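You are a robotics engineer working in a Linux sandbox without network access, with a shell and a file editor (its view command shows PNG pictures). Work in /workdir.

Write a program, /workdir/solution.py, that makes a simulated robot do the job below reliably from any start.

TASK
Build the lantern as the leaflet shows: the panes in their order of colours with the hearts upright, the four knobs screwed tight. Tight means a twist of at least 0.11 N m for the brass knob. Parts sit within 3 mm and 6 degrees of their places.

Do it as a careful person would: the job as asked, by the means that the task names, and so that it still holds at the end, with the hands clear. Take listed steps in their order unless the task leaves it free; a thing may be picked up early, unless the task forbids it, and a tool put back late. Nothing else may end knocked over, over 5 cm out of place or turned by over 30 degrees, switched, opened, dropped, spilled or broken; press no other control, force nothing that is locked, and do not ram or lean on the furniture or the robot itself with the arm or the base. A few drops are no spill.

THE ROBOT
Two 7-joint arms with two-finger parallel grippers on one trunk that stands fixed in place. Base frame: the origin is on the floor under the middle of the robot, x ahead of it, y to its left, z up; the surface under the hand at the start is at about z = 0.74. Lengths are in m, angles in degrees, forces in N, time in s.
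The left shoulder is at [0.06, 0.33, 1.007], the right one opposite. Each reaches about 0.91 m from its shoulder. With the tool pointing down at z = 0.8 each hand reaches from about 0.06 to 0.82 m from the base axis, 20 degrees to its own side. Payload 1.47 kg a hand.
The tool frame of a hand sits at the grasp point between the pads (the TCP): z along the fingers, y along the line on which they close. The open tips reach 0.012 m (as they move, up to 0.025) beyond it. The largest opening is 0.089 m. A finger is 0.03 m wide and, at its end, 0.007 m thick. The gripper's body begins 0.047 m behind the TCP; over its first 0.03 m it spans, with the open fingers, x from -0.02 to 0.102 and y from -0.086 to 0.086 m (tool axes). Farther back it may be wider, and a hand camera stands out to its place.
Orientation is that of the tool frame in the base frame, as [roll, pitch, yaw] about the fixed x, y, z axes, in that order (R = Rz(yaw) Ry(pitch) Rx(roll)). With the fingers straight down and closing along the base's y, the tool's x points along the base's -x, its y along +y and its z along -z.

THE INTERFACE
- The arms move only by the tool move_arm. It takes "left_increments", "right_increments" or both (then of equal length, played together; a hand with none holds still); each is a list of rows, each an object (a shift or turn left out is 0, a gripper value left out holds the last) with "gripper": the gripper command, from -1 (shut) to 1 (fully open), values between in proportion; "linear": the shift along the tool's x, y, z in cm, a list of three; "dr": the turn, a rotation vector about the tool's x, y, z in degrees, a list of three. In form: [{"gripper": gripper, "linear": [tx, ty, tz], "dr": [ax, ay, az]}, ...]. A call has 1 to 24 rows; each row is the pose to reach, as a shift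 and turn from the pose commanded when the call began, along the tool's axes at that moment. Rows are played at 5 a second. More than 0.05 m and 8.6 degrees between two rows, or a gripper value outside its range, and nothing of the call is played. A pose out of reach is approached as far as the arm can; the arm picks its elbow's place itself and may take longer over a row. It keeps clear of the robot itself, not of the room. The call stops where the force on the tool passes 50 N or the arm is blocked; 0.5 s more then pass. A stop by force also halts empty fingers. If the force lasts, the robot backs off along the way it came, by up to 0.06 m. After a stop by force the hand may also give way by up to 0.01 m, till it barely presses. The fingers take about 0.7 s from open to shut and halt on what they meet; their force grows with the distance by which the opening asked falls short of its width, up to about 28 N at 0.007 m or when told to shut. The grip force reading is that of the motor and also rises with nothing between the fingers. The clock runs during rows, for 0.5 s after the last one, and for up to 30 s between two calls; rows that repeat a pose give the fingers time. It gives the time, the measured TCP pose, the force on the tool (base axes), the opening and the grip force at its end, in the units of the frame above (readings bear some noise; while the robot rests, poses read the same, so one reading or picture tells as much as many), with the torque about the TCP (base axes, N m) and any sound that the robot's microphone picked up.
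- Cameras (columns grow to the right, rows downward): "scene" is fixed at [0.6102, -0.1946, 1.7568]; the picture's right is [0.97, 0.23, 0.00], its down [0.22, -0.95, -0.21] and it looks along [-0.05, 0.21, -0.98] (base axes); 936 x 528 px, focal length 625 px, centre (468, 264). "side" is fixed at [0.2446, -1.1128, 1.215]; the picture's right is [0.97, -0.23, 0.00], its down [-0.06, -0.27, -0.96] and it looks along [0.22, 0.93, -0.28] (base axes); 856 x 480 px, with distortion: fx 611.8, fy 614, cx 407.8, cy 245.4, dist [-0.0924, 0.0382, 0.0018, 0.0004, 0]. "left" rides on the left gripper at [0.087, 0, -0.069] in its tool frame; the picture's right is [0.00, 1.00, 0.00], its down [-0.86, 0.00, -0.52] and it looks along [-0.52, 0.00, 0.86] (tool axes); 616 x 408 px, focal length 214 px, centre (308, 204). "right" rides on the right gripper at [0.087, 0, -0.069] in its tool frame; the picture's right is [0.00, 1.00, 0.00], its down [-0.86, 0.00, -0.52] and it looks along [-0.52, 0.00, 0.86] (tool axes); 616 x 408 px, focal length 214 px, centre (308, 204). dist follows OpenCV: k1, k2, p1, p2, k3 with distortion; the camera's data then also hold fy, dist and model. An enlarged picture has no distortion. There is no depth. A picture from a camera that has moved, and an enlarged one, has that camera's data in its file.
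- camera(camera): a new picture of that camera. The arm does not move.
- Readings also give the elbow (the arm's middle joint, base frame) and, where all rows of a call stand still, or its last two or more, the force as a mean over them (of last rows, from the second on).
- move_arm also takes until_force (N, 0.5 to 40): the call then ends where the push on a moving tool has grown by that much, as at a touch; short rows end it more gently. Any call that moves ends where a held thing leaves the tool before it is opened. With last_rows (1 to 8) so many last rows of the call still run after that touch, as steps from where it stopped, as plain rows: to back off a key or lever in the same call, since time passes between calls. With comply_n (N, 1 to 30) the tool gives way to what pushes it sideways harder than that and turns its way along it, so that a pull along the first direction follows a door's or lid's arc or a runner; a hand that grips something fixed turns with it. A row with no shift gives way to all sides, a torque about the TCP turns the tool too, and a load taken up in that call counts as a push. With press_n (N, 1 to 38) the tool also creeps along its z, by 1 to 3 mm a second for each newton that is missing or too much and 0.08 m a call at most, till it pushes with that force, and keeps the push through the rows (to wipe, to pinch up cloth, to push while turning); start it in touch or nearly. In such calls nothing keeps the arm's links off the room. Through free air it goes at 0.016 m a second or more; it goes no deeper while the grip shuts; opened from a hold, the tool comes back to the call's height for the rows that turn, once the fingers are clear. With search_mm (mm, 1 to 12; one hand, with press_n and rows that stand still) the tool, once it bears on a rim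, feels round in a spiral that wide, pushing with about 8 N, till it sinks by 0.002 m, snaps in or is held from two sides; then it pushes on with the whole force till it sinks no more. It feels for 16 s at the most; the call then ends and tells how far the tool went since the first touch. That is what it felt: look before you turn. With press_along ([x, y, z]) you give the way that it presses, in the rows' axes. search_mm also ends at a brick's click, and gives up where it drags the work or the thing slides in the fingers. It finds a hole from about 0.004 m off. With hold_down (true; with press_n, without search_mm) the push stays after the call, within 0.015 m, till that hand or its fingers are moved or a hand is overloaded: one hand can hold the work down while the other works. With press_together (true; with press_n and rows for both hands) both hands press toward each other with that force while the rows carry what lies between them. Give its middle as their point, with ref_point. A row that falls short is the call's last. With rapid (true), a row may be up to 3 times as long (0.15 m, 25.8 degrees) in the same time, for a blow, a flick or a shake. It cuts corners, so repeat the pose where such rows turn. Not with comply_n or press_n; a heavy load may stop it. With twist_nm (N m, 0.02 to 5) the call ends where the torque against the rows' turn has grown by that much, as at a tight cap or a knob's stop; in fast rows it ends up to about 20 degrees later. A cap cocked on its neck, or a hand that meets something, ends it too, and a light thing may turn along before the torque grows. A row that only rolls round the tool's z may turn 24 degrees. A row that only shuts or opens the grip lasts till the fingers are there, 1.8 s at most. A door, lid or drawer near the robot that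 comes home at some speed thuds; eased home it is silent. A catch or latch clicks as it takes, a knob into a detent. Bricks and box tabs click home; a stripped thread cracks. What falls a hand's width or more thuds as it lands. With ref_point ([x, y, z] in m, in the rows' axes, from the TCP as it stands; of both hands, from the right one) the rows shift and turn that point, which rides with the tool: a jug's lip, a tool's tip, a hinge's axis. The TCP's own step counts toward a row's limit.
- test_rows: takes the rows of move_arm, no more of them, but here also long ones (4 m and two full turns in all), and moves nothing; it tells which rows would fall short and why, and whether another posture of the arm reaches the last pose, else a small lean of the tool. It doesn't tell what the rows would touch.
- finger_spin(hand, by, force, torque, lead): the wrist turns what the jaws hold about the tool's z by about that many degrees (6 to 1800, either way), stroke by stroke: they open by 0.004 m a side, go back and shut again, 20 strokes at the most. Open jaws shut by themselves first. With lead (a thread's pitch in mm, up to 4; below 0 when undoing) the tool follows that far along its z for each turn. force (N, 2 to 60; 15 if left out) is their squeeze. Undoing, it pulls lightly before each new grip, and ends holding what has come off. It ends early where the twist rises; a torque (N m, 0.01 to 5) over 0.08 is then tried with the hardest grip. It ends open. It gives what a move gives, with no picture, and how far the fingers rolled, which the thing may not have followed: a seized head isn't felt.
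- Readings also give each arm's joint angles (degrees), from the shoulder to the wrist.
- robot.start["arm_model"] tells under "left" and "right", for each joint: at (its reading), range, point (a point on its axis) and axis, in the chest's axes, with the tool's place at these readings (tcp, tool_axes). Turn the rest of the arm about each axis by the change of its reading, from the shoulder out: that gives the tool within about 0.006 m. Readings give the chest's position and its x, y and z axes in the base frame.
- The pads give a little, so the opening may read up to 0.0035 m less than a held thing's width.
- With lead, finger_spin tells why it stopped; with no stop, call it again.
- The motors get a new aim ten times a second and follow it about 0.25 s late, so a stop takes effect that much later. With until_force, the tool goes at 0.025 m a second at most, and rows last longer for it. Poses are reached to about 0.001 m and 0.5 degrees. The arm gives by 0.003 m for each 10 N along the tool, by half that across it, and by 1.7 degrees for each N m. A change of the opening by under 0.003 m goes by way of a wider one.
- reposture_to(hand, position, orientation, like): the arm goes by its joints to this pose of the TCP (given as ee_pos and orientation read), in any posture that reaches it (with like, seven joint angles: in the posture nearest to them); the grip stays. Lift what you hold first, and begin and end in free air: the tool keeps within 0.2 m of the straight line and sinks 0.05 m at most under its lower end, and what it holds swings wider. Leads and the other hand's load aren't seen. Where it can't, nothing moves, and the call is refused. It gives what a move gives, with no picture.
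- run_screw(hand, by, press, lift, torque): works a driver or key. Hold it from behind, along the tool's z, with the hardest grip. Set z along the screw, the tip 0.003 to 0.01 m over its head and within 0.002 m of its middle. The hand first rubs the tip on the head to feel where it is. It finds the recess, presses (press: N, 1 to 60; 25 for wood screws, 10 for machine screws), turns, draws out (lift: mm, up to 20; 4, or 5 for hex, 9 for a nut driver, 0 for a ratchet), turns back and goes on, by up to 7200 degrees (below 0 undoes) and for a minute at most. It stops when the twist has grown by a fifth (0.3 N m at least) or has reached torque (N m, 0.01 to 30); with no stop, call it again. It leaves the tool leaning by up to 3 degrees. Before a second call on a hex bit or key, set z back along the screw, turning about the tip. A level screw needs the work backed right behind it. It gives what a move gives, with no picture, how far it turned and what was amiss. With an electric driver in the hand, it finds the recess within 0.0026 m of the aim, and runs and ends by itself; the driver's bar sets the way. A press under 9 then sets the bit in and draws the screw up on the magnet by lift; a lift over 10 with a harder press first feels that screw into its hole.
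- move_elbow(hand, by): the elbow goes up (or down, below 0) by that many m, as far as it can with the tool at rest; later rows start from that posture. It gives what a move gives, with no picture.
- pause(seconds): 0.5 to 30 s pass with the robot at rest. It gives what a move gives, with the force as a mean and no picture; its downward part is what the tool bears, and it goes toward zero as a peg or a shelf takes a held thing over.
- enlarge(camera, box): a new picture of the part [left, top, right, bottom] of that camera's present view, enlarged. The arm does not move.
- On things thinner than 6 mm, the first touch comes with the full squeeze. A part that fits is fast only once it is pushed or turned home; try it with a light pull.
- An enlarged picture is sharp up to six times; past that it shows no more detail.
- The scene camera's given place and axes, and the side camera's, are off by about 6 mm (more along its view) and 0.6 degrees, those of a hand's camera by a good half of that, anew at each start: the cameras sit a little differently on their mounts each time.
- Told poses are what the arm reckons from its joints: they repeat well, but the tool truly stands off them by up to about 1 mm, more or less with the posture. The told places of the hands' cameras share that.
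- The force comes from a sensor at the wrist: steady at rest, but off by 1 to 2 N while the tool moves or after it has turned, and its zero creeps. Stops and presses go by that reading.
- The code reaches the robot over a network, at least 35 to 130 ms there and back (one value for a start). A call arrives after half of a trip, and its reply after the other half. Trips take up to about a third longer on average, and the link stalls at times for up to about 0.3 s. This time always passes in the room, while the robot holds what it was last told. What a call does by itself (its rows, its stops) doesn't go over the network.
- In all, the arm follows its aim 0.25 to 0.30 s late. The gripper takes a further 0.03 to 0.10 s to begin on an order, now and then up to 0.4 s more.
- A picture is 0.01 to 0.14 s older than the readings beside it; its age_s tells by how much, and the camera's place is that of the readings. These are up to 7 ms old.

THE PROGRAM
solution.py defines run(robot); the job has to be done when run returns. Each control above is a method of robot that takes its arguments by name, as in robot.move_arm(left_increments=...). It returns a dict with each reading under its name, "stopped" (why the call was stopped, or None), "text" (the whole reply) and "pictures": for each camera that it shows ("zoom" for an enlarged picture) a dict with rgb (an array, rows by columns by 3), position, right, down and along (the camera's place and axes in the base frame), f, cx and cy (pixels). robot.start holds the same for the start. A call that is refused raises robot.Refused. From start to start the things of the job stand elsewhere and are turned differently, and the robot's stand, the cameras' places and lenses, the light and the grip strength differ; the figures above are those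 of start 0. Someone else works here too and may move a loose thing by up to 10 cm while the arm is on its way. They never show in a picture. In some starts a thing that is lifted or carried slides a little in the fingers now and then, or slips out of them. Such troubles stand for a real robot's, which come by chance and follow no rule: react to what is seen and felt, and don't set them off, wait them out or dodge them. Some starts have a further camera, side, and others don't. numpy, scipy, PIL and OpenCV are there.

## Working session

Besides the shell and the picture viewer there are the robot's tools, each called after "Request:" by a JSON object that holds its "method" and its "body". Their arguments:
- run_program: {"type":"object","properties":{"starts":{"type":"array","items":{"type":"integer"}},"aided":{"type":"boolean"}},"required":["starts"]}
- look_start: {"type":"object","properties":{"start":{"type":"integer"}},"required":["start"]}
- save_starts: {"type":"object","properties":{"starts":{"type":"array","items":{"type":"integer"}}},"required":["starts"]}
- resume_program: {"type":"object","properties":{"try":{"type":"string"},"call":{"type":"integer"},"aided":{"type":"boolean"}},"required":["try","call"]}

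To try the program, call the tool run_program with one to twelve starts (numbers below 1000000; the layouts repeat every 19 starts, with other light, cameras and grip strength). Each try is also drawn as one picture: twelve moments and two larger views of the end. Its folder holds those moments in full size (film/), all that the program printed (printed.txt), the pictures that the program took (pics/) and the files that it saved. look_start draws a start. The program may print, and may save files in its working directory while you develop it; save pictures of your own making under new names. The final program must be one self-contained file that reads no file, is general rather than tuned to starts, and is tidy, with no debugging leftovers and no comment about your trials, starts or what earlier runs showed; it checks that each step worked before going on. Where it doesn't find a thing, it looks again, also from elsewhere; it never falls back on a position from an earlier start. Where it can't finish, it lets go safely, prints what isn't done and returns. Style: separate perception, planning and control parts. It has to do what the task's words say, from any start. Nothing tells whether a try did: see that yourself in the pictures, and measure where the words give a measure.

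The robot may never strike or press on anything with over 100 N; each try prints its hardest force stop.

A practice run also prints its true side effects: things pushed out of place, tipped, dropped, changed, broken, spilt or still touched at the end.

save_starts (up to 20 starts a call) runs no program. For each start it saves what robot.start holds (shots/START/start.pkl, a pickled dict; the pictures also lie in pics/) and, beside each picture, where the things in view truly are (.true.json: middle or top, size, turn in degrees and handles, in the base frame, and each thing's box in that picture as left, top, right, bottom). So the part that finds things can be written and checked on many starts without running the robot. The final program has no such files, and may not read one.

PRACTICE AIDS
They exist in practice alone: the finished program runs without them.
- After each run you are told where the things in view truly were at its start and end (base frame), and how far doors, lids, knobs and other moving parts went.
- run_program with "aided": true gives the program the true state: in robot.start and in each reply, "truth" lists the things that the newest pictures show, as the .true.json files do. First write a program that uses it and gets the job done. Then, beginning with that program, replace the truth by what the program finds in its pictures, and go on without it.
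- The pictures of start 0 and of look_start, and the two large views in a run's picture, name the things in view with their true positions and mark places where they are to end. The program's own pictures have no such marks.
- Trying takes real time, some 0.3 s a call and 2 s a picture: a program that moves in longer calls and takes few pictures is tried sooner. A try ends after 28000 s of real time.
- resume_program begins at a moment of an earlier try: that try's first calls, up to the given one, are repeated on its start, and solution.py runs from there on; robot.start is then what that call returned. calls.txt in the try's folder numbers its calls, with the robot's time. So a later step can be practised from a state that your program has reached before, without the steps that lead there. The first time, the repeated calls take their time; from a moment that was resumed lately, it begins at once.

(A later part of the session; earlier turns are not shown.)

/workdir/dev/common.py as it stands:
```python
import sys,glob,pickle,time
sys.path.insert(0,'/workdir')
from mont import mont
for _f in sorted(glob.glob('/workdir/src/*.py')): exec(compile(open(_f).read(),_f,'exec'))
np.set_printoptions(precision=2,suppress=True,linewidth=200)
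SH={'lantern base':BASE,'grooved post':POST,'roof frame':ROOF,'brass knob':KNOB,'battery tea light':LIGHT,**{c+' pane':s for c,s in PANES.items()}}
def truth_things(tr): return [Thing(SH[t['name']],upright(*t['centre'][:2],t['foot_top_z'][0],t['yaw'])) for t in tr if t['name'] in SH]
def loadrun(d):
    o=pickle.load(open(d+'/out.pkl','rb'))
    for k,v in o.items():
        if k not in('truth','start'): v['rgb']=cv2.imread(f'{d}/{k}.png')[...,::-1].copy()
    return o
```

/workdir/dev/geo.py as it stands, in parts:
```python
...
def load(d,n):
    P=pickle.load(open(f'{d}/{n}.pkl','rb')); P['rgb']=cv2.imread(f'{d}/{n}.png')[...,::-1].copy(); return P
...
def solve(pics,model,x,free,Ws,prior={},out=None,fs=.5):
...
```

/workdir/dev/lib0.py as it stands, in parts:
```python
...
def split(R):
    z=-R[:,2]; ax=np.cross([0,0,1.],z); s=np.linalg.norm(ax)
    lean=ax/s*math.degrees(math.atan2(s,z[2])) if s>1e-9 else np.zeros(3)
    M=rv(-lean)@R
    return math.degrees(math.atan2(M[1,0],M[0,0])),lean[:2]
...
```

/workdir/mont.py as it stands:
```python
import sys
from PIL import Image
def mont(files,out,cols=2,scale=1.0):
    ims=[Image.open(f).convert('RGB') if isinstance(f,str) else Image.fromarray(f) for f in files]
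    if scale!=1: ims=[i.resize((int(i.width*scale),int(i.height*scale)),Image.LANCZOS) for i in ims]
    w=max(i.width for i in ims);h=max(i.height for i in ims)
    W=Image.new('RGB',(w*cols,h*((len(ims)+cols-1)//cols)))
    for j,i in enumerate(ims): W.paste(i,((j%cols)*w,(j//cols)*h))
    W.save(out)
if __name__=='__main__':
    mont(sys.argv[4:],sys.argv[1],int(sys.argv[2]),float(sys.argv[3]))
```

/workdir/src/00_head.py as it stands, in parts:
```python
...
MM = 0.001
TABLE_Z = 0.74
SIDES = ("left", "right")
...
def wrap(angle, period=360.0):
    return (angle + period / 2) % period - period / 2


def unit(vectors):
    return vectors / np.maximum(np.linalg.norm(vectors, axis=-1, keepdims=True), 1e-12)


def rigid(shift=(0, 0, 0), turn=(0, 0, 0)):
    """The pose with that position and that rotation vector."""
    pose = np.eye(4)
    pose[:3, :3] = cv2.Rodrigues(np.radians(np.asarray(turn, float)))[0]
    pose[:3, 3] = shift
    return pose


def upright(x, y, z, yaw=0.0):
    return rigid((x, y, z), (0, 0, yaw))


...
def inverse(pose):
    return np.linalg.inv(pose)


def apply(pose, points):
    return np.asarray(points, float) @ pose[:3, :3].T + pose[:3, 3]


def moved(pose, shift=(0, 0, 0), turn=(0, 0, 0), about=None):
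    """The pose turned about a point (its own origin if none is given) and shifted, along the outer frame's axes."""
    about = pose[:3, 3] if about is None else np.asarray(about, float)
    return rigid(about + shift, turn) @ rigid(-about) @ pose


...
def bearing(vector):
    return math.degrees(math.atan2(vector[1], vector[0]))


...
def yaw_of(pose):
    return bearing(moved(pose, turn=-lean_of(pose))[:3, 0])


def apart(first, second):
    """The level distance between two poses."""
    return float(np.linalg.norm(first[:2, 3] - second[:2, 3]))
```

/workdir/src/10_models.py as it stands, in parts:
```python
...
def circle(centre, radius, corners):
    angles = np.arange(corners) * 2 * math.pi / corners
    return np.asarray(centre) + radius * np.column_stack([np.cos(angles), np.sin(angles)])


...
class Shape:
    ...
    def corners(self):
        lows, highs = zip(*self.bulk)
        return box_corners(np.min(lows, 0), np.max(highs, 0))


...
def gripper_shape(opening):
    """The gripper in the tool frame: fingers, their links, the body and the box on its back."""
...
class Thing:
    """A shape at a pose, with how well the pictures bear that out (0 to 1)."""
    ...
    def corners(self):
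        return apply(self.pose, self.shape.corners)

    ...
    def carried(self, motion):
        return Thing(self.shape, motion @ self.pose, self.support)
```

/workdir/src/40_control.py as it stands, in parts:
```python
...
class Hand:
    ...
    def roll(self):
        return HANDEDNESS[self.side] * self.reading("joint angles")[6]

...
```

```bash
cd /workdir; cat > src/20_perception.py <<'E'
# ======================================================================================================================
# Perception: fitting the models' edges to pictures
# ======================================================================================================================

DIRECTIONS = 8


def ramp(values, zero, one):
    return np.clip((values - zero) / (one - zero), 0, 1)


# How much a pixel looks like each material, from its log ratios red/green and green/blue (both zero for the table)
# and its brightness (about one for the table).
TINTS = {
    "wood": lambda rg, gb, lit: ramp(rg, 0.1, 0.21) * ramp(rg - gb, 0.5, 0.3) * ramp(gb, 0.7, 0.5) * ramp(lit, 0.7, 0.45),
    "brass": lambda rg, gb, lit: ramp(gb, 0.4, 0.7) * ramp(rg, 0.05, 0.16),
    "yellow": lambda rg, gb, lit: ramp(gb - rg, 0.2, 0.4) * ramp(rg, -0.08, -0.01) * ramp(rg, 0.36, 0.24),
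    "red": lambda rg, gb, lit: ramp(rg - gb, 0.2, 0.4) * ramp(rg, 0.1, 0.25),
    "green": lambda rg, gb, lit: ramp(rg, -0.04, -0.15) * ramp(gb - 0.4 * rg, -0.06, 0.03),
    "blue": lambda rg, gb, lit: ramp(rg, -0.03, -0.12) * ramp(gb, -0.15, -0.3),
    "white": lambda rg, gb, lit: ramp(gb, 0.0, -0.04) * ramp(gb, -0.25, -0.17) * ramp(abs(rg), 0.15, 0.09) * ramp(lit, 0.4, 0.6),
    "table": lambda rg, gb, lit: ramp(abs(gb - 0.03), 0.15, 0.1) * ramp(abs(rg), 0.11, 0.07) * ramp(lit, 0.25, 0.4),
}


class View:
    """A picture with its camera's pose. mount corrects the told pose; screens are things that block the view."""

    def __init__(self, picture, mount=np.zeros(6), white=None, screens=()):
        self.rgb = picture["rgb"]
        self.size = np.array(self.rgb.shape[1::-1])
        self.focal, self.centre = picture["f"], np.array([picture["cx"], picture["cy"]]) - 0.5
        self.told = rigid(picture["position"])
        axes = np.column_stack([picture["right"], picture["down"], picture["along"]])
        self.told[:3, :3] = Rotation.from_matrix(axes).as_matrix()
        self.picture, self.screens, self.cache = picture, list(screens), {}
        self.pose = self.told @ rigid(mount[:3], mount[3:])
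        self.white = self.table_colour() if white is None else white

    def remounted(self, mount):
        view = View(self.picture, mount, self.white, self.screens)
        view.cache = self.cache
        return view

    @property
    def eye(self):
        return self.pose[:3, 3]

    def project(self, points):
        local = (points - self.eye) @ self.pose[:3, :3]
        return local[..., :2] / np.maximum(local[..., 2:], 0.01) * self.focal + self.centre

    def pixel_size(self, point):
        return max((point - self.eye) @ self.pose[:3, 2], 0.01) / self.focal

    def shows(self, pixels, border=3):
        return ((pixels >= border) & (pixels < self.size - 1 - border)).all(-1)

    def read(self, image, pixels):
        index = np.clip(np.rint(pixels).astype(np.int32), 0, self.size - 1)
        return image[index[..., 1], index[..., 0]]

    def table_colour(self):
        """The cast of the bright pixels on the table in front of the robot."""
        pixels = self.project(level_grid((0.56, 0.05), (0.12, 0.3), 5 * MM, TABLE_Z))
        colours = self.read(cv2.blur(self.rgb, (3, 3)), pixels[self.shows(pixels)]).astype(float) + 1
        if len(colours) < 50:
            return np.ones(3)
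        colours = colours[colours.sum(1) > 0.7 * np.percentile(colours.sum(1), 80)]
        unclipped = colours[colours.max(1) < 250]
        colours = unclipped if len(unclipped) > 50 else colours
        return np.median(colours / colours[:, 1:2], axis=0)

    def cached(self, key, make):
        if key not in self.cache:
            self.cache[key] = make()
        return self.cache[key]

    def tint(self, name):
        def ratios():
            colour = cv2.GaussianBlur(self.rgb.astype(np.float32), (0, 0), 1.0) / self.white.astype(np.float32) + 8
            red, green, blue = cv2.split(colour)
            return np.log(red / green), np.log(green / blue), green / np.float32(np.percentile(green[::4, ::4], 90))
        return self.cached(name, lambda: TINTS[name](*self.cached("ratios", ratios)).astype(np.float32))

    @property
    def soft(self):
        return self.cached("soft", lambda: cv2.GaussianBlur(np.sqrt(self.rgb.astype(np.float32) + 5), (0, 0), 0.8))

    @property
    def edges(self):
        """Thinned edge strength (0 to 1), the edge normals' angle, and the least slope that counts as an edge."""
        def make():
            across, down = (cv2.Sobel(self.soft, -1, *order, scale=1 / 8) for order in ((1, 0), (0, 1)))
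            even, odd = (across ** 2 - down ** 2).sum(2), 2 * (across * down).sum(2)
            slope, angle = np.sqrt(np.hypot(even, odd)), np.arctan2(odd, even) / 2
            floor = max(0.1, 2.5 * float(np.median(slope[::3, ::3])))
            rows, columns = np.indices(slope.shape, dtype=np.float32)
            ahead, behind = (cv2.remap(slope, columns + way * np.cos(angle), rows + way * np.sin(angle),
                                       cv2.INTER_LINEAR) for way in (1, -1))
            return ramp(slope, 0.7 * floor, 2.5 * floor) * (slope >= ahead) * (slope >= behind), angle, floor
        return self.cached("edges", make)

    def edge_layers(self, slack):
        """For each direction, how strong an edge of that direction lies within about slack pixels."""
        def make():
            strength, angle, _ = self.edges
            layers = []
            for index in range(DIRECTIONS):
                off = np.abs(wrap(angle - np.float32(index * math.pi / DIRECTIONS), math.pi))
                layers.append(spread((255 * strength * ramp(off, 0.42, 0.26)).astype(np.uint8), slack))
            return np.dstack(layers)
        return self.cached(("layers", slack), make)


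def spread(image, slack):
    wide = cv2.dilate(image, cv2.getStructuringElement(cv2.MORPH_ELLIPSE, (2 * slack + 1,) * 2))
    return cv2.GaussianBlur(wide, (0, 0), 0.5 * slack)


def level_grid(centre, half, step, z=0.0):
    xs, ys = (np.arange(-math.ceil(extent / step), math.ceil(extent / step) + 1) * step for extent in half)
    return np.stack(np.meshgrid(centre[0] + xs, centre[1] + ys, [z], indexing="ij"), -1).reshape(-1, 3)


def behind_boxes(points, eye, boxes, margin):
    """Which points the boxes, grown by the margin, hide from the eye."""
    rays = eye - points
    rays[np.abs(rays) < 1e-9] = 1e-9
    hidden = np.zeros(len(points), bool)
    for low, high in boxes:
        first, second = (low - margin - points) / rays, (high + margin - points) / rays
        enter, leave = np.minimum(first, second).max(1), np.maximum(first, second).min(1)
        hidden |= (leave > np.maximum(enter, 0)) & (enter < 1)
    return hidden


def hidden_by(view, points, things):
    hidden = np.zeros(len(points), bool)
    for thing in things:
        into = inverse(thing.pose)
        hidden |= behind_boxes(apply(into, points), apply(into, view.eye), thing.shape.bulk, 0.4 * MM)
    return hidden


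class Outline:
    """Points along those edges of a thing that a view shows, in the thing's frame, with their normals in the picture."""

    def __init__(self, view, thing, others=(), spacing=4.0):
        shape, eye = thing.shape, apply(inverse(thing.pose), view.eye)
        project = lambda points: view.project(apply(thing.pose, points))
        pieces = [(np.array(shape.edges).reshape(-1, 2, 3), True, math.inf)]
        hulls = []
        for points, tinted in shape.rounds:
            pixels = project(points).astype(np.float32)
            order = cv2.convexHull(pixels, returnPoints=False)[:, 0]
            distance = np.linalg.norm(points.mean(0) - eye)
            pieces.append((np.stack([points[order], points[np.roll(order, -1)]], 1), tinted, distance))
            hulls.append((pixels[order], distance))
        ends = np.vstack([piece[0] for piece in pieces])
        tinted, distance = (np.concatenate([np.full(len(piece[0]), piece[k]) for piece in pieces]) for k in (1, 2))

        drawn = project(ends[:, 1]) - project(ends[:, 0])
        lengths = np.linalg.norm(drawn, axis=1) / spacing
        counts = np.clip(np.rint(lengths), 1, 80).astype(int)
        edge = np.repeat(np.arange(len(ends)), counts)
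        share = (np.arange(len(edge)) - (np.cumsum(counts) - counts)[edge] + 0.5) / counts[edge]
        points = ends[edge, 0] + share[:, None] * (ends[edge, 1] - ends[edge, 0])
        weights, pixels = np.minimum(lengths / counts, 1.5)[edge], project(points)

        seen = ~behind_boxes(points, eye, shape.blocks, -0.05 * MM)
        for hull, hull_distance in hulls:
            sides, offsets = np.roll(hull, -1, 0) - hull, pixels[:, None] - hull
            inside = (sides[:, 0] * offsets[..., 1] - sides[:, 1] * offsets[..., 0] > 0).all(1)
            seen &= ~(inside & (distance[edge] > hull_distance))
        whole = weights[seen].sum()
        seen &= view.shows(pixels)
        blockers = [other for other in [*others, *view.screens] if other is not thing]
        seen[seen] = ~hidden_by(view, apply(thing.pose, points[seen]), blockers)

        self.points, self.pixels, self.weights, self.tinted = points[seen], pixels[seen], weights[seen], tinted[edge][seen]
        self.normals = unit(drawn[edge][seen])[:, ::-1] * (1, -1)
        self.share_seen = self.weights.sum() / max(whole, 1e-9)


def trace(view, outline, tint, reach):
    """Look across each outline point for an edge: its offset in pixels and how far it is to be trusted (0 to 1)."""
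    if not len(outline.points):
        return np.zeros(0), np.zeros(0)
    steps = np.arange(-math.ceil(reach) - 3, math.ceil(reach) + 3.1, 0.5)
    lines = outline.pixels[:, None] + outline.normals[:, None] * steps[:, None]
    along = outline.normals[:, None, ::-1] * (1, -1)

    def sample(image):
        return sum(cv2.remap(image, (lines + shift * along).astype(np.float32), None, cv2.INTER_CUBIC,
                             borderMode=cv2.BORDER_REPLICATE) for shift in (-1.5, 0, 1.5)) / 3

    colour, own = sample(view.soft), sample(view.tint(tint))
    slope = np.linalg.norm(np.roll(colour, -1, 1) - np.roll(colour, 1, 1), axis=2)
    before, after = np.roll(slope, 1, 1), np.roll(slope, -1, 1)
    inner, outer = np.roll(own, 5, 1), np.roll(own, -5, 1)
    gate = ramp(np.maximum(inner, outer), -0.2, 0.6) * (0.7 + 0.3 * np.minimum(np.abs(inner - outer), 1))
    gate[~outline.tinted] = 0.8
    floor = view.edges[2]
    trust = (slope >= before) * (slope > after) * ramp(slope, 0.6 * floor, 1.8 * floor) * gate
    trust *= (0.6 + 0.4 * slope / (slope + 0.7)) * (np.abs(steps) <= reach)
    best = (np.arange(len(lines)), (trust * np.exp(-(steps / reach) ** 2)).argmax(1))
    bend = np.minimum(before[best] - 2 * slope[best] + after[best], -1e-6)
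    return steps[best[1]] + np.clip(0.25 * (before[best] - after[best]) / bend, -0.3, 0.3), trust[best]


def adjust(stage, spreads, others=(), reach=3 * MM):
    """Find the values for which the things lie on the edges in their views.

    stage(values) gives the views and the things; spreads are the values' likely sizes, zero for a fixed one.
    """
    spreads = np.asarray(spreads, float)
    free = np.flatnonzero(spreads)
    basis, state = np.diag(spreads)[free], np.zeros(len(free))
    for shrink in (1, 0.7, 0.45, 0.3, 0.15, 0):
        views, things = stage(state @ basis)
        marks = []
        for (v, view), (t, thing) in itertools.product(enumerate(views), enumerate(things)):
            pixel = view.pixel_size(thing.middle)
            width = min(max(shrink * reach / pixel, 0.5 * MM / pixel, 2.0), 40)
            outline = Outline(view, thing, [*things, *others])
            offsets, trust = trace(view, outline, thing.shape.tint, width)
            noise = 3 * math.hypot(0.3, 0.1 * MM / pixel)
            marks.append((v, t, outline, offsets, trust ** 2 * outline.weights / noise ** 2, np.full(len(trust), width / 3)))

        def misses(at):
            views, things = stage(at @ basis)
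            return np.concatenate([
                ((views[v].project(apply(things[t].pose, line.points)) - line.pixels) * line.normals).sum(1) - offsets
                for v, t, line, offsets, _, _ in marks])

        miss = misses(state)
        slopes = np.column_stack([(misses(state + 0.01 * axis) - miss) / 0.01 for axis in np.eye(len(free))])
        weights, scale = (np.concatenate([mark[k] for mark in marks]) for k in (4, 5))
        change = np.zeros(len(free))
        for softness in (3, 2, 1, 1, 1):
            weighted = slopes.T * weights / (1 + ((miss + slopes @ change) / (softness * scale)) ** 2) ** 2
            change = -np.linalg.solve(weighted @ slopes + np.eye(len(free)), weighted @ miss + state)
        state = state + change
    return state @ basis


def support(view, thing, others=()):
    """How well the view bears the thing out, by its edges and its colour: 0 to 1."""
    outline = Outline(view, thing, others)
    core = apply(thing.pose, thing.shape.core)
    blockers = [other for other in [*others, *view.screens] if other is not thing]
    core = view.project(core[~hidden_by(view, core, blockers)])
    core = core[view.shows(core)]
    if outline.weights.sum() < 4:
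        return 0.0
    _, trust = trace(view, outline, thing.shape.tint, max(1.5, 0.5 * MM / view.pixel_size(thing.middle)))
    colour = view.read(view.tint(thing.shape.tint), core).mean() if len(core) else 0.5
    edges = np.average(ramp(trust, 0.1, 0.55), weights=outline.weights)
    return float(edges * ramp(colour, 0.05, 0.5) * ramp(outline.share_seen, 0.05, 0.3))


def fit(views, things, spreads, others=(), frame=None, reach=3 * MM):
    """Move the things as one onto their edges. The spreads are shifts and turns along the frame's axes."""
    frame = upright(*things[0].pose[:3, 3]) if frame is None else frame
    back = inverse(frame)

    def stage(values):
        motion = frame @ rigid(values[:3], values[3:]) @ back
        return views, [thing.carried(motion) for thing in things]

    fitted = stage(adjust(stage, spreads, others, reach))[1]
    for thing in fitted:
        thing.support = max(support(view, thing, [*fitted, *others]) for view in views)
    return fitted


def resting(shape, height=0.5 * MM, tilt=0.0):
    """Spreads for a thing that stands or lies on something level."""
    return 10 * MM, 10 * MM, height, tilt, tilt, 10 if shape.symmetry else 0


def standing(shape, yaws=None):
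    """The poses over the origin in which the thing stands upright where it is kept."""
    if yaws is None:
        radius = np.linalg.norm(shape.corners[0, :2])
        yaws = np.arange(0, shape.symmetry or 1, 15 if radius < 0.02 else 5)
    return [upright(0, 0, TABLE_Z + shape.foot, yaw) for yaw in yaws]


def search(view, shape, stances, places, step, others=(), keep=4, spreads=None):
    """Try each stance at each place, a grid of that step. Returns the best few things, fitted, the best first."""
    tint, hits = view.tint(shape.tint), []
    core = shape.core[::max(1, len(shape.core) // 12)]
    middle = np.mean([apply(stance, core).mean(0) for stance in stances], axis=0)
    places = places[view.shows(view.project(places + middle))]
    if not len(places):
        return []
    pixel = view.pixel_size(places.mean(0) + middle)
    slack = int(np.clip(round(0.8 * step / pixel), 1, 16))
    layers, gate = view.edge_layers(slack), spread(tint, slack + 2)
    cells = np.unique(np.floor(places / (0.12 * pixel * view.focal)), axis=0, return_inverse=True)[1].ravel()
    spacing = max(4.0, np.linalg.norm(np.ptp(shape.corners, axis=0)) / pixel / 25)
    for stance in stances:
        colour = view.read(tint, view.project(places[:, None] + apply(stance, core))).mean(1)
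        for cell in np.unique(cells[colour > 0.3]):
            chosen = (cells == cell) & (colour > 0.3)
            outline = Outline(view, Thing(shape, moved(stance, places[chosen].mean(0))), others, spacing)
            if outline.share_seen < 0.2:
                continue
            pixels = view.project(places[chosen][:, None] + apply(stance, outline.points))
            index = np.clip(np.rint(pixels).astype(np.int32), 0, view.size - 1)
            angles = np.arctan2(outline.normals[:, 1], outline.normals[:, 0])
            found = layers[index[..., 1], index[..., 0], np.rint(angles * DIRECTIONS / math.pi).astype(int) % DIRECTIONS]
            found = found * np.where(outline.tinted, 0.3 + 0.7 * gate[index[..., 1], index[..., 0]], 1)
            scores = found @ outline.weights / outline.weights.sum() * ramp(colour[chosen], 0, 0.7)
            hits += [(scores[k], moved(stance, places[chosen][k])) for k in np.argsort(-scores)[:4 * keep]]

    picked = []
    for _, pose in sorted(hits, key=lambda hit: -hit[0])[:1500]:
        if len(picked) < keep and not any(alike(shape, pose, other, 2.5 * step) for other in picked):
            picked.append(pose)
    spreads = resting(shape) if spreads is None else spreads
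    things = [fit([view], [Thing(shape, pose)], spreads, others, reach=1.3 * step)[0] for pose in picked]
    return sorted(things, key=lambda thing: -thing.support)


def alike(shape, first, second, distance):
    if apart(first, second) > distance:
        return False
    change = first[:3, :3].T @ second[:3, :3]
    return change[2, 2] > 0.9 and (not shape.symmetry or abs(wrap(bearing(change[:, 0]), shape.symmetry)) < 25)


def distinct(things, least_support, gap):
    """The well supported things that keep that gap from better ones."""
    kept = []
    for thing in things:
        if thing.support >= least_support and all(np.linalg.norm(thing.middle - k.middle) > gap for k in kept):
            kept.append(thing)
    return kept
E
cat >> dev/common.py <<'E'
def mosaic(o):
    P=dict(o['scene']); P['rgb']=np.vstack([np.hstack([o[f't{i}{j}']['rgb'] for i in range(3)]) for j in range(3)]); P['f']*=3; P['cx']*=3; P['cy']*=3; return P
def draw(view,things,others=(),im=None):
    im=view.rgb.copy() if im is None else im
    for t in things:
        for u in Outline(view,t,[*things,*others]).pixels: cv2.circle(im,tuple(int(a) for a in np.round(u*16)),10,(0,255,255),-1,cv2.LINE_AA,4)
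    return im
def err(t,T):
    c=[u for u in T if u.shape is t.shape]
    if not c: return None
    u=min(c,key=lambda u:apart(u.pose,t.pose)); return np.r_[(t.pose-u.pose)[:3,3]*1000,wrap(yaw_of(t.pose)-yaw_of(u.pose),t.shape.symmetry or 1e-9)].round(1)
E
cat > /tmp/a.py <<'E'
exec(open('/workdir/dev/common.py').read())
from scipy.optimize import least_squares
s=pickle.load(open('/workdir/shots/0/start.pkl','rb')); v=View(s['pictures']['scene'])
def f(x): return (v.project(apply(upright(x[0],x[1],.745,x[2])@rigid(turn=(0,-x[3],0)),[(0,x[4]/2,0),(0,-x[4]/2,0),(x[5],x[4]/2,0),(x[5],-x[4]/2,0)]))-[(593,158),(552,405),(748,106),(711,433)]).ravel()
r=least_squares(f,[.7,0,0,50,.42,.3]); print('leaflet',r.x.round(3).tolist(),r.fun)
for d in sorted(glob.glob('/workdir/runs/006*')):
    o=loadrun(d); T=truth_things(o['truth']); W={c:View(o[c]).white for c in SIDES}; print(d[-3:],[(o[k]['f'],o[k]['cx'],o[k]['cy']) for k in ('scene','t11')])
    for n,sh in dict(roof_frame=ROOF,grooved_post=POST,battery_tea_light=LIGHT,lantern_base=BASE,brass_knob=KNOB,red_pane=PANES['red'],yellow_pane=PANES['yellow']).items():
        P=o[n]; v=View(P,white=W[P['cam']],screens=[Thing(gripper_shape(P['opening']),P['tool'])]); t0=time.time()
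        t=min([t for t in T if t.shape is sh],key=lambda t:t.pose[0,3])
        R=search(v,sh,standing(sh),level_grid(t.pose[:2,3]+[.007,-.006],(.018,.018),.0025),.0025,[u for u in T if u is not t])
        print('   ',sh.name.ljust(12),'%.1fs'%(time.time()-t0),[(round(r.support,2),*err(r,T).tolist()) for r in R[:3]])
E
python3 /tmp/a.py
```

```text
leaflet [0.736, 0.037, 1.769, 58.955, 0.422, 0.299] [ 0.03  0.02  0.01 -0.22 -0.09 -0.02  0.05  0.17]
t11 [(713.8, 468.0, 264.0), (2141.3, 468.0, 264.0)]
    roof frame   0.8s [(0.85, 0.2, -3.9, -3.0, -0.1), (0.46, 2.0, 1.3, -2.5, -0.1), (0.38, 6.3, -5.5, -1.0, -0.3)]
    post         0.7s [(0.67, 0.7, -2.4, -0.2, -2.5), (0.65, -1.0, -8.9, 0.0, 2.5), (0.64, -0.9, -8.4, 0.1, 91.9)]
    tea light    0.2s [(0.76, 1.3, -2.9, -0.1, -0.0), (0.76, 1.3, -2.9, -0.1, -0.0), (0.31, 1.4, -8.9, 0.0, -0.0)]
    base         1.3s [(0.9, -1.4, -3.3, -2.5, -0.2), (0.43, 1.6, -6.7, -0.1, -2.8), (0.34, 6.0, -3.8, 0.1, -3.7)]
    knob         0.2s [(0.56, -2.5, -4.3, -0.0, 0.0), (0.35, 3.0, -5.5, -0.0, 0.0), (0.31, 1.9, 1.7, -0.0, 0.0)]
    red pane     0.7s [(0.55, 2.0, 0.7, 0.2, -0.3), (0.49, -2.6, -2.9, -0.0, -0.4), (0.31, -5.1, -9.2, 0.0, -9.2)]
    yellow pane  0.3s [(0.92, -0.2, -2.6, -0.1, -0.7), (0.9, 0.1, -6.8, -0.1, -0.6), (0.81, -0.8, 4.3, -0.1, -0.1)]
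t13 [(554.9, 468.0, 264.0), (1664.6, 468.0, 264.0)]
    roof frame   1.0s [(0.93, -1.1, 1.3, 3.9, -0.4), (0.49, 6.1, 2.8, 2.0, -0.5), (0.48, 0.5, -2.9, 3.4, -0.5)]
    post         0.8s [(0.96, 0.3, -0.7, 0.5, 0.3), (0.9, 0.2, -0.7, 0.4, 89.9), (0.72, 0.1, -0.8, 0.2, -89.8)]
    tea light    0.5s [(0.77, -0.3, 0.5, 0.1, 0.0), (0.34, 0.4, -4.4, -0.0, 0.0), (0.15, 4.8, -7.1, -0.0, 0.0)]
    base         1.7s [(0.94, 0.9, 1.9, 3.5, -0.5), (0.5, -1.8, -3.0, -0.2, -0.8), (0.46, -2.4, 4.9, 0.2, 3.7)]
    knob         0.2s [(0.96, 1.7, -4.1, 0.0, 0.0), (0.19, 4.8, 6.8, -0.0, 0.0), (0.15, -9.7, -1.2, -0.0, 0.0)]
    red pane     0.5s [(0.97, 3.5, -1.6, 0.1, -0.0), (0.97, 3.5, -1.6, 0.1, -0.0), (0.96, 3.5, 0.8, 0.0, -0.2)]
    yellow pane  0.6s [(0.98, 3.4, -1.2, 0.1, -0.2), (0.96, 3.4, -2.0, 0.1, -0.2), (0.95, 3.4, -3.0, 0.1, -0.3)]
t18 [(725.3, 468.0, 264.0), (2176.0, 468.0, 264.0)]
    roof frame   0.7s [(0.94, 0.9, -0.4, -4.4, 0.2), (0.32, -4.9, -9.3, -0.1, -0.1), (0.3, 3.3, 4.6, -0.1, 0.1)]
    post         0.6s [(0.66, 2.3, 0.5, 0.0, 8.1), (0.66, 1.4, 3.8, -0.1, 0.5), (0.58, 1.3, 2.0, -0.1, -88.9)]
    tea light    0.3s [(0.61, 1.5, 2.5, -0.1, -0.0), (0.61, 1.5, 2.5, -0.1, -0.0), (0.11, 2.1, -4.4, 0.0, -0.0)]
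    base         1.5s [(0.89, 0.4, 0.5, -3.7, 0.4), (0.45, -2.0, -1.9, 0.1, 2.5), (0.43, 4.7, -1.3, 0.0, -1.5)]
    knob         0.2s [(0.92, -2.1, -4.0, -0.1, -0.0), (0.34, 0.2, 3.6, 0.0, -0.0), (0.25, 5.3, -2.6, -0.0, -0.0)]
    red pane     0.5s [(0.77, -1.8, -2.7, -0.1, 0.1), (0.77, -1.8, -2.8, -0.1, 0.1), (0.77, -1.8, -2.8, -0.1, 0.1)]
    yellow pane  0.7s [(0.97, -1.5, -3.7, -0.1, 0.1), (0.89, -0.7, 0.6, -0.0, 0.2), (0.88, -1.9, -5.9, -0.0, 0.1)]
t24 [(725.3, 468.0, 264.0), (2176.0, 468.0, 264.0)]
    roof frame   0.8s [(0.81, -1.7, -0.4, 3.2, 0.5), (0.4, 4.8, -0.9, 2.3, 0.3), (0.37, -7.1, -0.7, 2.3, 0.3)]
    post         0.6s [(0.81, -0.5, -2.3, 0.2, 0.3), (0.77, -0.5, -2.4, 0.2, -89.8), (0.3, 5.0, -13.8, -0.0, -92.0)]
    tea light    0.2s [(0.74, -3.1, -1.0, 0.0, -0.0), (0.37, -3.8, -5.7, -0.0, -0.0), (0.17, 3.2, -7.1, 0.0, -0.0)]
    base         1.2s [(0.86, -2.1, -0.1, 3.2, -0.3), (0.45, -4.7, -4.1, 0.2, 3.9), (0.41, 4.7, -2.7, -0.0, -3.9)]
    knob         0.2s [(0.89, 4.1, -0.4, -0.0, -0.0), (0.37, 5.2, 5.7, -0.0, -0.0), (0.27, 12.5, 2.2, 0.0, -0.0)]
    red pane     0.4s [(0.74, 3.9, 1.6, -0.0, -0.1), (0.5, 1.4, 12.6, 0.0, -0.2), (0.42, 9.6, -23.3, -0.0, -0.0)]
    yellow pane  0.4s [(0.98, 3.4, 0.8, -0.1, -0.1), (0.98, 3.4, 0.8, -0.0, -0.1), (0.98, 3.2, 1.6, -0.0, -0.1)]
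rt3 [(642.9, 468.0, 264.0), (1928.7, 468.0, 264.0)]
    roof frame   0.8s [(0.89, -0.2, 2.1, -2.2, -0.2), (0.49, 5.7, 4.5, -1.8, -0.2), (0.46, -1.4, 5.3, -2.1, -0.1)]
    post         0.8s [(0.96, 0.3, 2.4, -0.4, -0.6), (0.87, 0.2, 2.3, -0.3, -91.0), (0.48, -0.1, -5.2, -0.0, -96.8)]
    tea light    0.2s [(0.94, -0.6, 2.1, -0.3, -0.0), (0.94, -0.6, 2.1, -0.3, -0.0), (0.39, 2.1, -2.3, 0.0, -0.0)]
    base         1.5s [(0.92, 0.1, 2.0, -1.9, -0.2), (0.51, 3.3, -0.8, -0.4, -4.4), (0.48, 3.4, 5.8, 0.1, -4.8)]
    knob         0.3s [(0.97, -0.2, -5.1, -0.1, -0.0), (0.35, -4.5, -1.5, -0.0, -0.0), (0.27, 6.6, -1.3, 0.0, -0.0)]
    red pane     0.3s [(0.95, -2.2, -2.5, 0.0, -0.0), (0.95, -2.2, -2.5, 0.0, -0.1), (0.87, -2.4, -5.9, -0.1, -0.0)]
    yellow pane  0.3s [(0.97, -1.9, -3.0, -0.1, 0.1), (0.87, -1.6, 1.1, -0.0, 0.0), (0.87, -1.7, 0.8, -0.0, 0.0)]
t31 [(725.3, 468.0, 264.0), (2176.0, 468.0, 264.0)]
    roof frame   0.8s [(0.95, 2.7, 0.3, 4.7, 0.1), (0.37, 8.5, 0.5, 2.1, 0.0), (0.33, 2.7, -16.1, 0.5, -1.5)]
    post         0.6s [(0.8, 1.2, -6.0, 0.2, 0.4), (0.72, 1.1, -5.4, 0.1, -89.9), (0.39, 1.2, -6.0, 0.1, 90.4)]
    tea light    0.3s [(0.69, 4.0, -4.9, 0.0, -0.0), (0.28, 6.6, -11.2, 0.0, -0.0), (0.11, -3.0, -5.9, -0.0, -0.0)]
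    base         1.5s [(0.89, -0.1, -3.8, 4.1, 0.3), (0.52, 3.1, -6.7, 0.1, -3.6), (0.47, 0.3, -12.0, -0.0, 0.4)]
    knob         0.2s [(0.96, 0.6, -2.6, -0.0, -0.0), (0.43, 4.9, 1.1, 0.0, -0.0), (0.15, 2.4, 12.0, 0.0, -0.0)]
    red pane     0.3s [(0.95, 1.8, -1.5, 0.1, -0.2), (0.95, 1.8, -1.5, 0.1, -0.2), (0.95, 1.8, -1.6, 0.1, -0.3)]
    yellow pane  0.4s [(0.97, 1.7, 0.6, 0.0, 0.0), (0.96, 1.4, -1.1, 0.1, -0.2), (0.9, 1.0, -4.0, 0.1, -0.5)]
t35 [(725.3, 468.0, 264.0), (2176.0, 468.0, 264.0)]
    roof frame   0.7s [(0.93, 0.0, -3.7, 1.3, 0.5), (0.49, 6.1, -1.8, 1.4, 0.5), (0.46, 1.3, -7.9, 1.0, 0.5)]
    post         0.6s [(0.99, -0.8, -4.9, -0.2, 0.4), (0.94, -0.8, -4.9, -0.2, 90.4), (0.85, -0.8, -4.9, -0.1, -89.7)]
    tea light    0.2s [(0.9, -0.2, -4.4, 0.4, -0.0), (0.9, -0.2, -4.4, 0.4, -0.0), (0.37, 5.0, -9.9, 0.0, -0.0)]
    base         1.4s [(0.93, -1.3, -3.6, 1.4, 0.4), (0.5, 1.4, -7.1, -0.1, -2.1), (0.43, 3.4, -1.4, 0.1, -5.3)]
    knob         0.2s [(0.97, -0.2, -1.3, -0.0, 0.0), (0.32, -0.5, -6.4, 0.0, 0.0), (0.1, -7.9, -11.2, 0.0, 0.0)]
    red pane     0.2s [(0.98, 0.0, -1.3, 0.1, 0.7), (0.98, 0.0, -1.4, 0.1, 0.7), (0.98, 0.0, -1.4, 0.1, 0.7)]
    yellow pane  0.4s [(0.97, -0.8, -1.1, 0.0, 0.7), (0.97, -0.8, -1.1, 0.0, 0.7), (0.93, -0.1, 2.0, 0.0, 0.8)]
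rt8 [(725.3, 468.0, 264.0), (2176.0, 468.0, 264.0)]
    roof frame   0.8s [(0.44, 2.0, -2.5, -0.4, -0.5), (0.37, 1.1, 1.4, -0.1, -0.1), (0.27, 7.7, -1.0, -0.1, -0.7)]
    post         0.7s [(0.62, 1.2, -5.2, 0.0, 6.4), (0.55, 1.2, -5.2, 0.0, -83.6), (0.51, 0.4, 0.2, -0.0, -0.1)]
    tea light    0.3s [(0.6, -0.4, -1.0, -0.1, -0.0), (0.4, -3.3, -6.9, 0.0, -0.0), (0.13, -10.6, 13.2, 0.0, -0.0)]
    base         1.2s [(0.58, 2.6, -4.0, 0.1, -0.6), (0.51, -3.8, 0.6, 0.9, -0.1), (0.47, -2.3, -6.2, -0.1, 4.3)]
    knob         0.3s [(0.94, 3.5, -0.6, -0.1, -0.0), (0.44, 5.9, 2.3, -0.0, -0.0), (0.2, 13.0, 4.3, -0.0, -0.0)]
    red pane     0.3s [(0.91, 2.2, 1.6, -0.0, -0.4), (0.9, 2.2, -0.3, -0.1, -0.4), (0.9, 2.2, -0.4, -0.1, -0.4)]
    yellow pane  0.3s [(0.95, 2.3, 1.7, -0.0, -0.5), (0.95, 2.3, 1.7, -0.0, -0.5), (0.77, 2.9, -10.6, -0.0, -0.4)]
```

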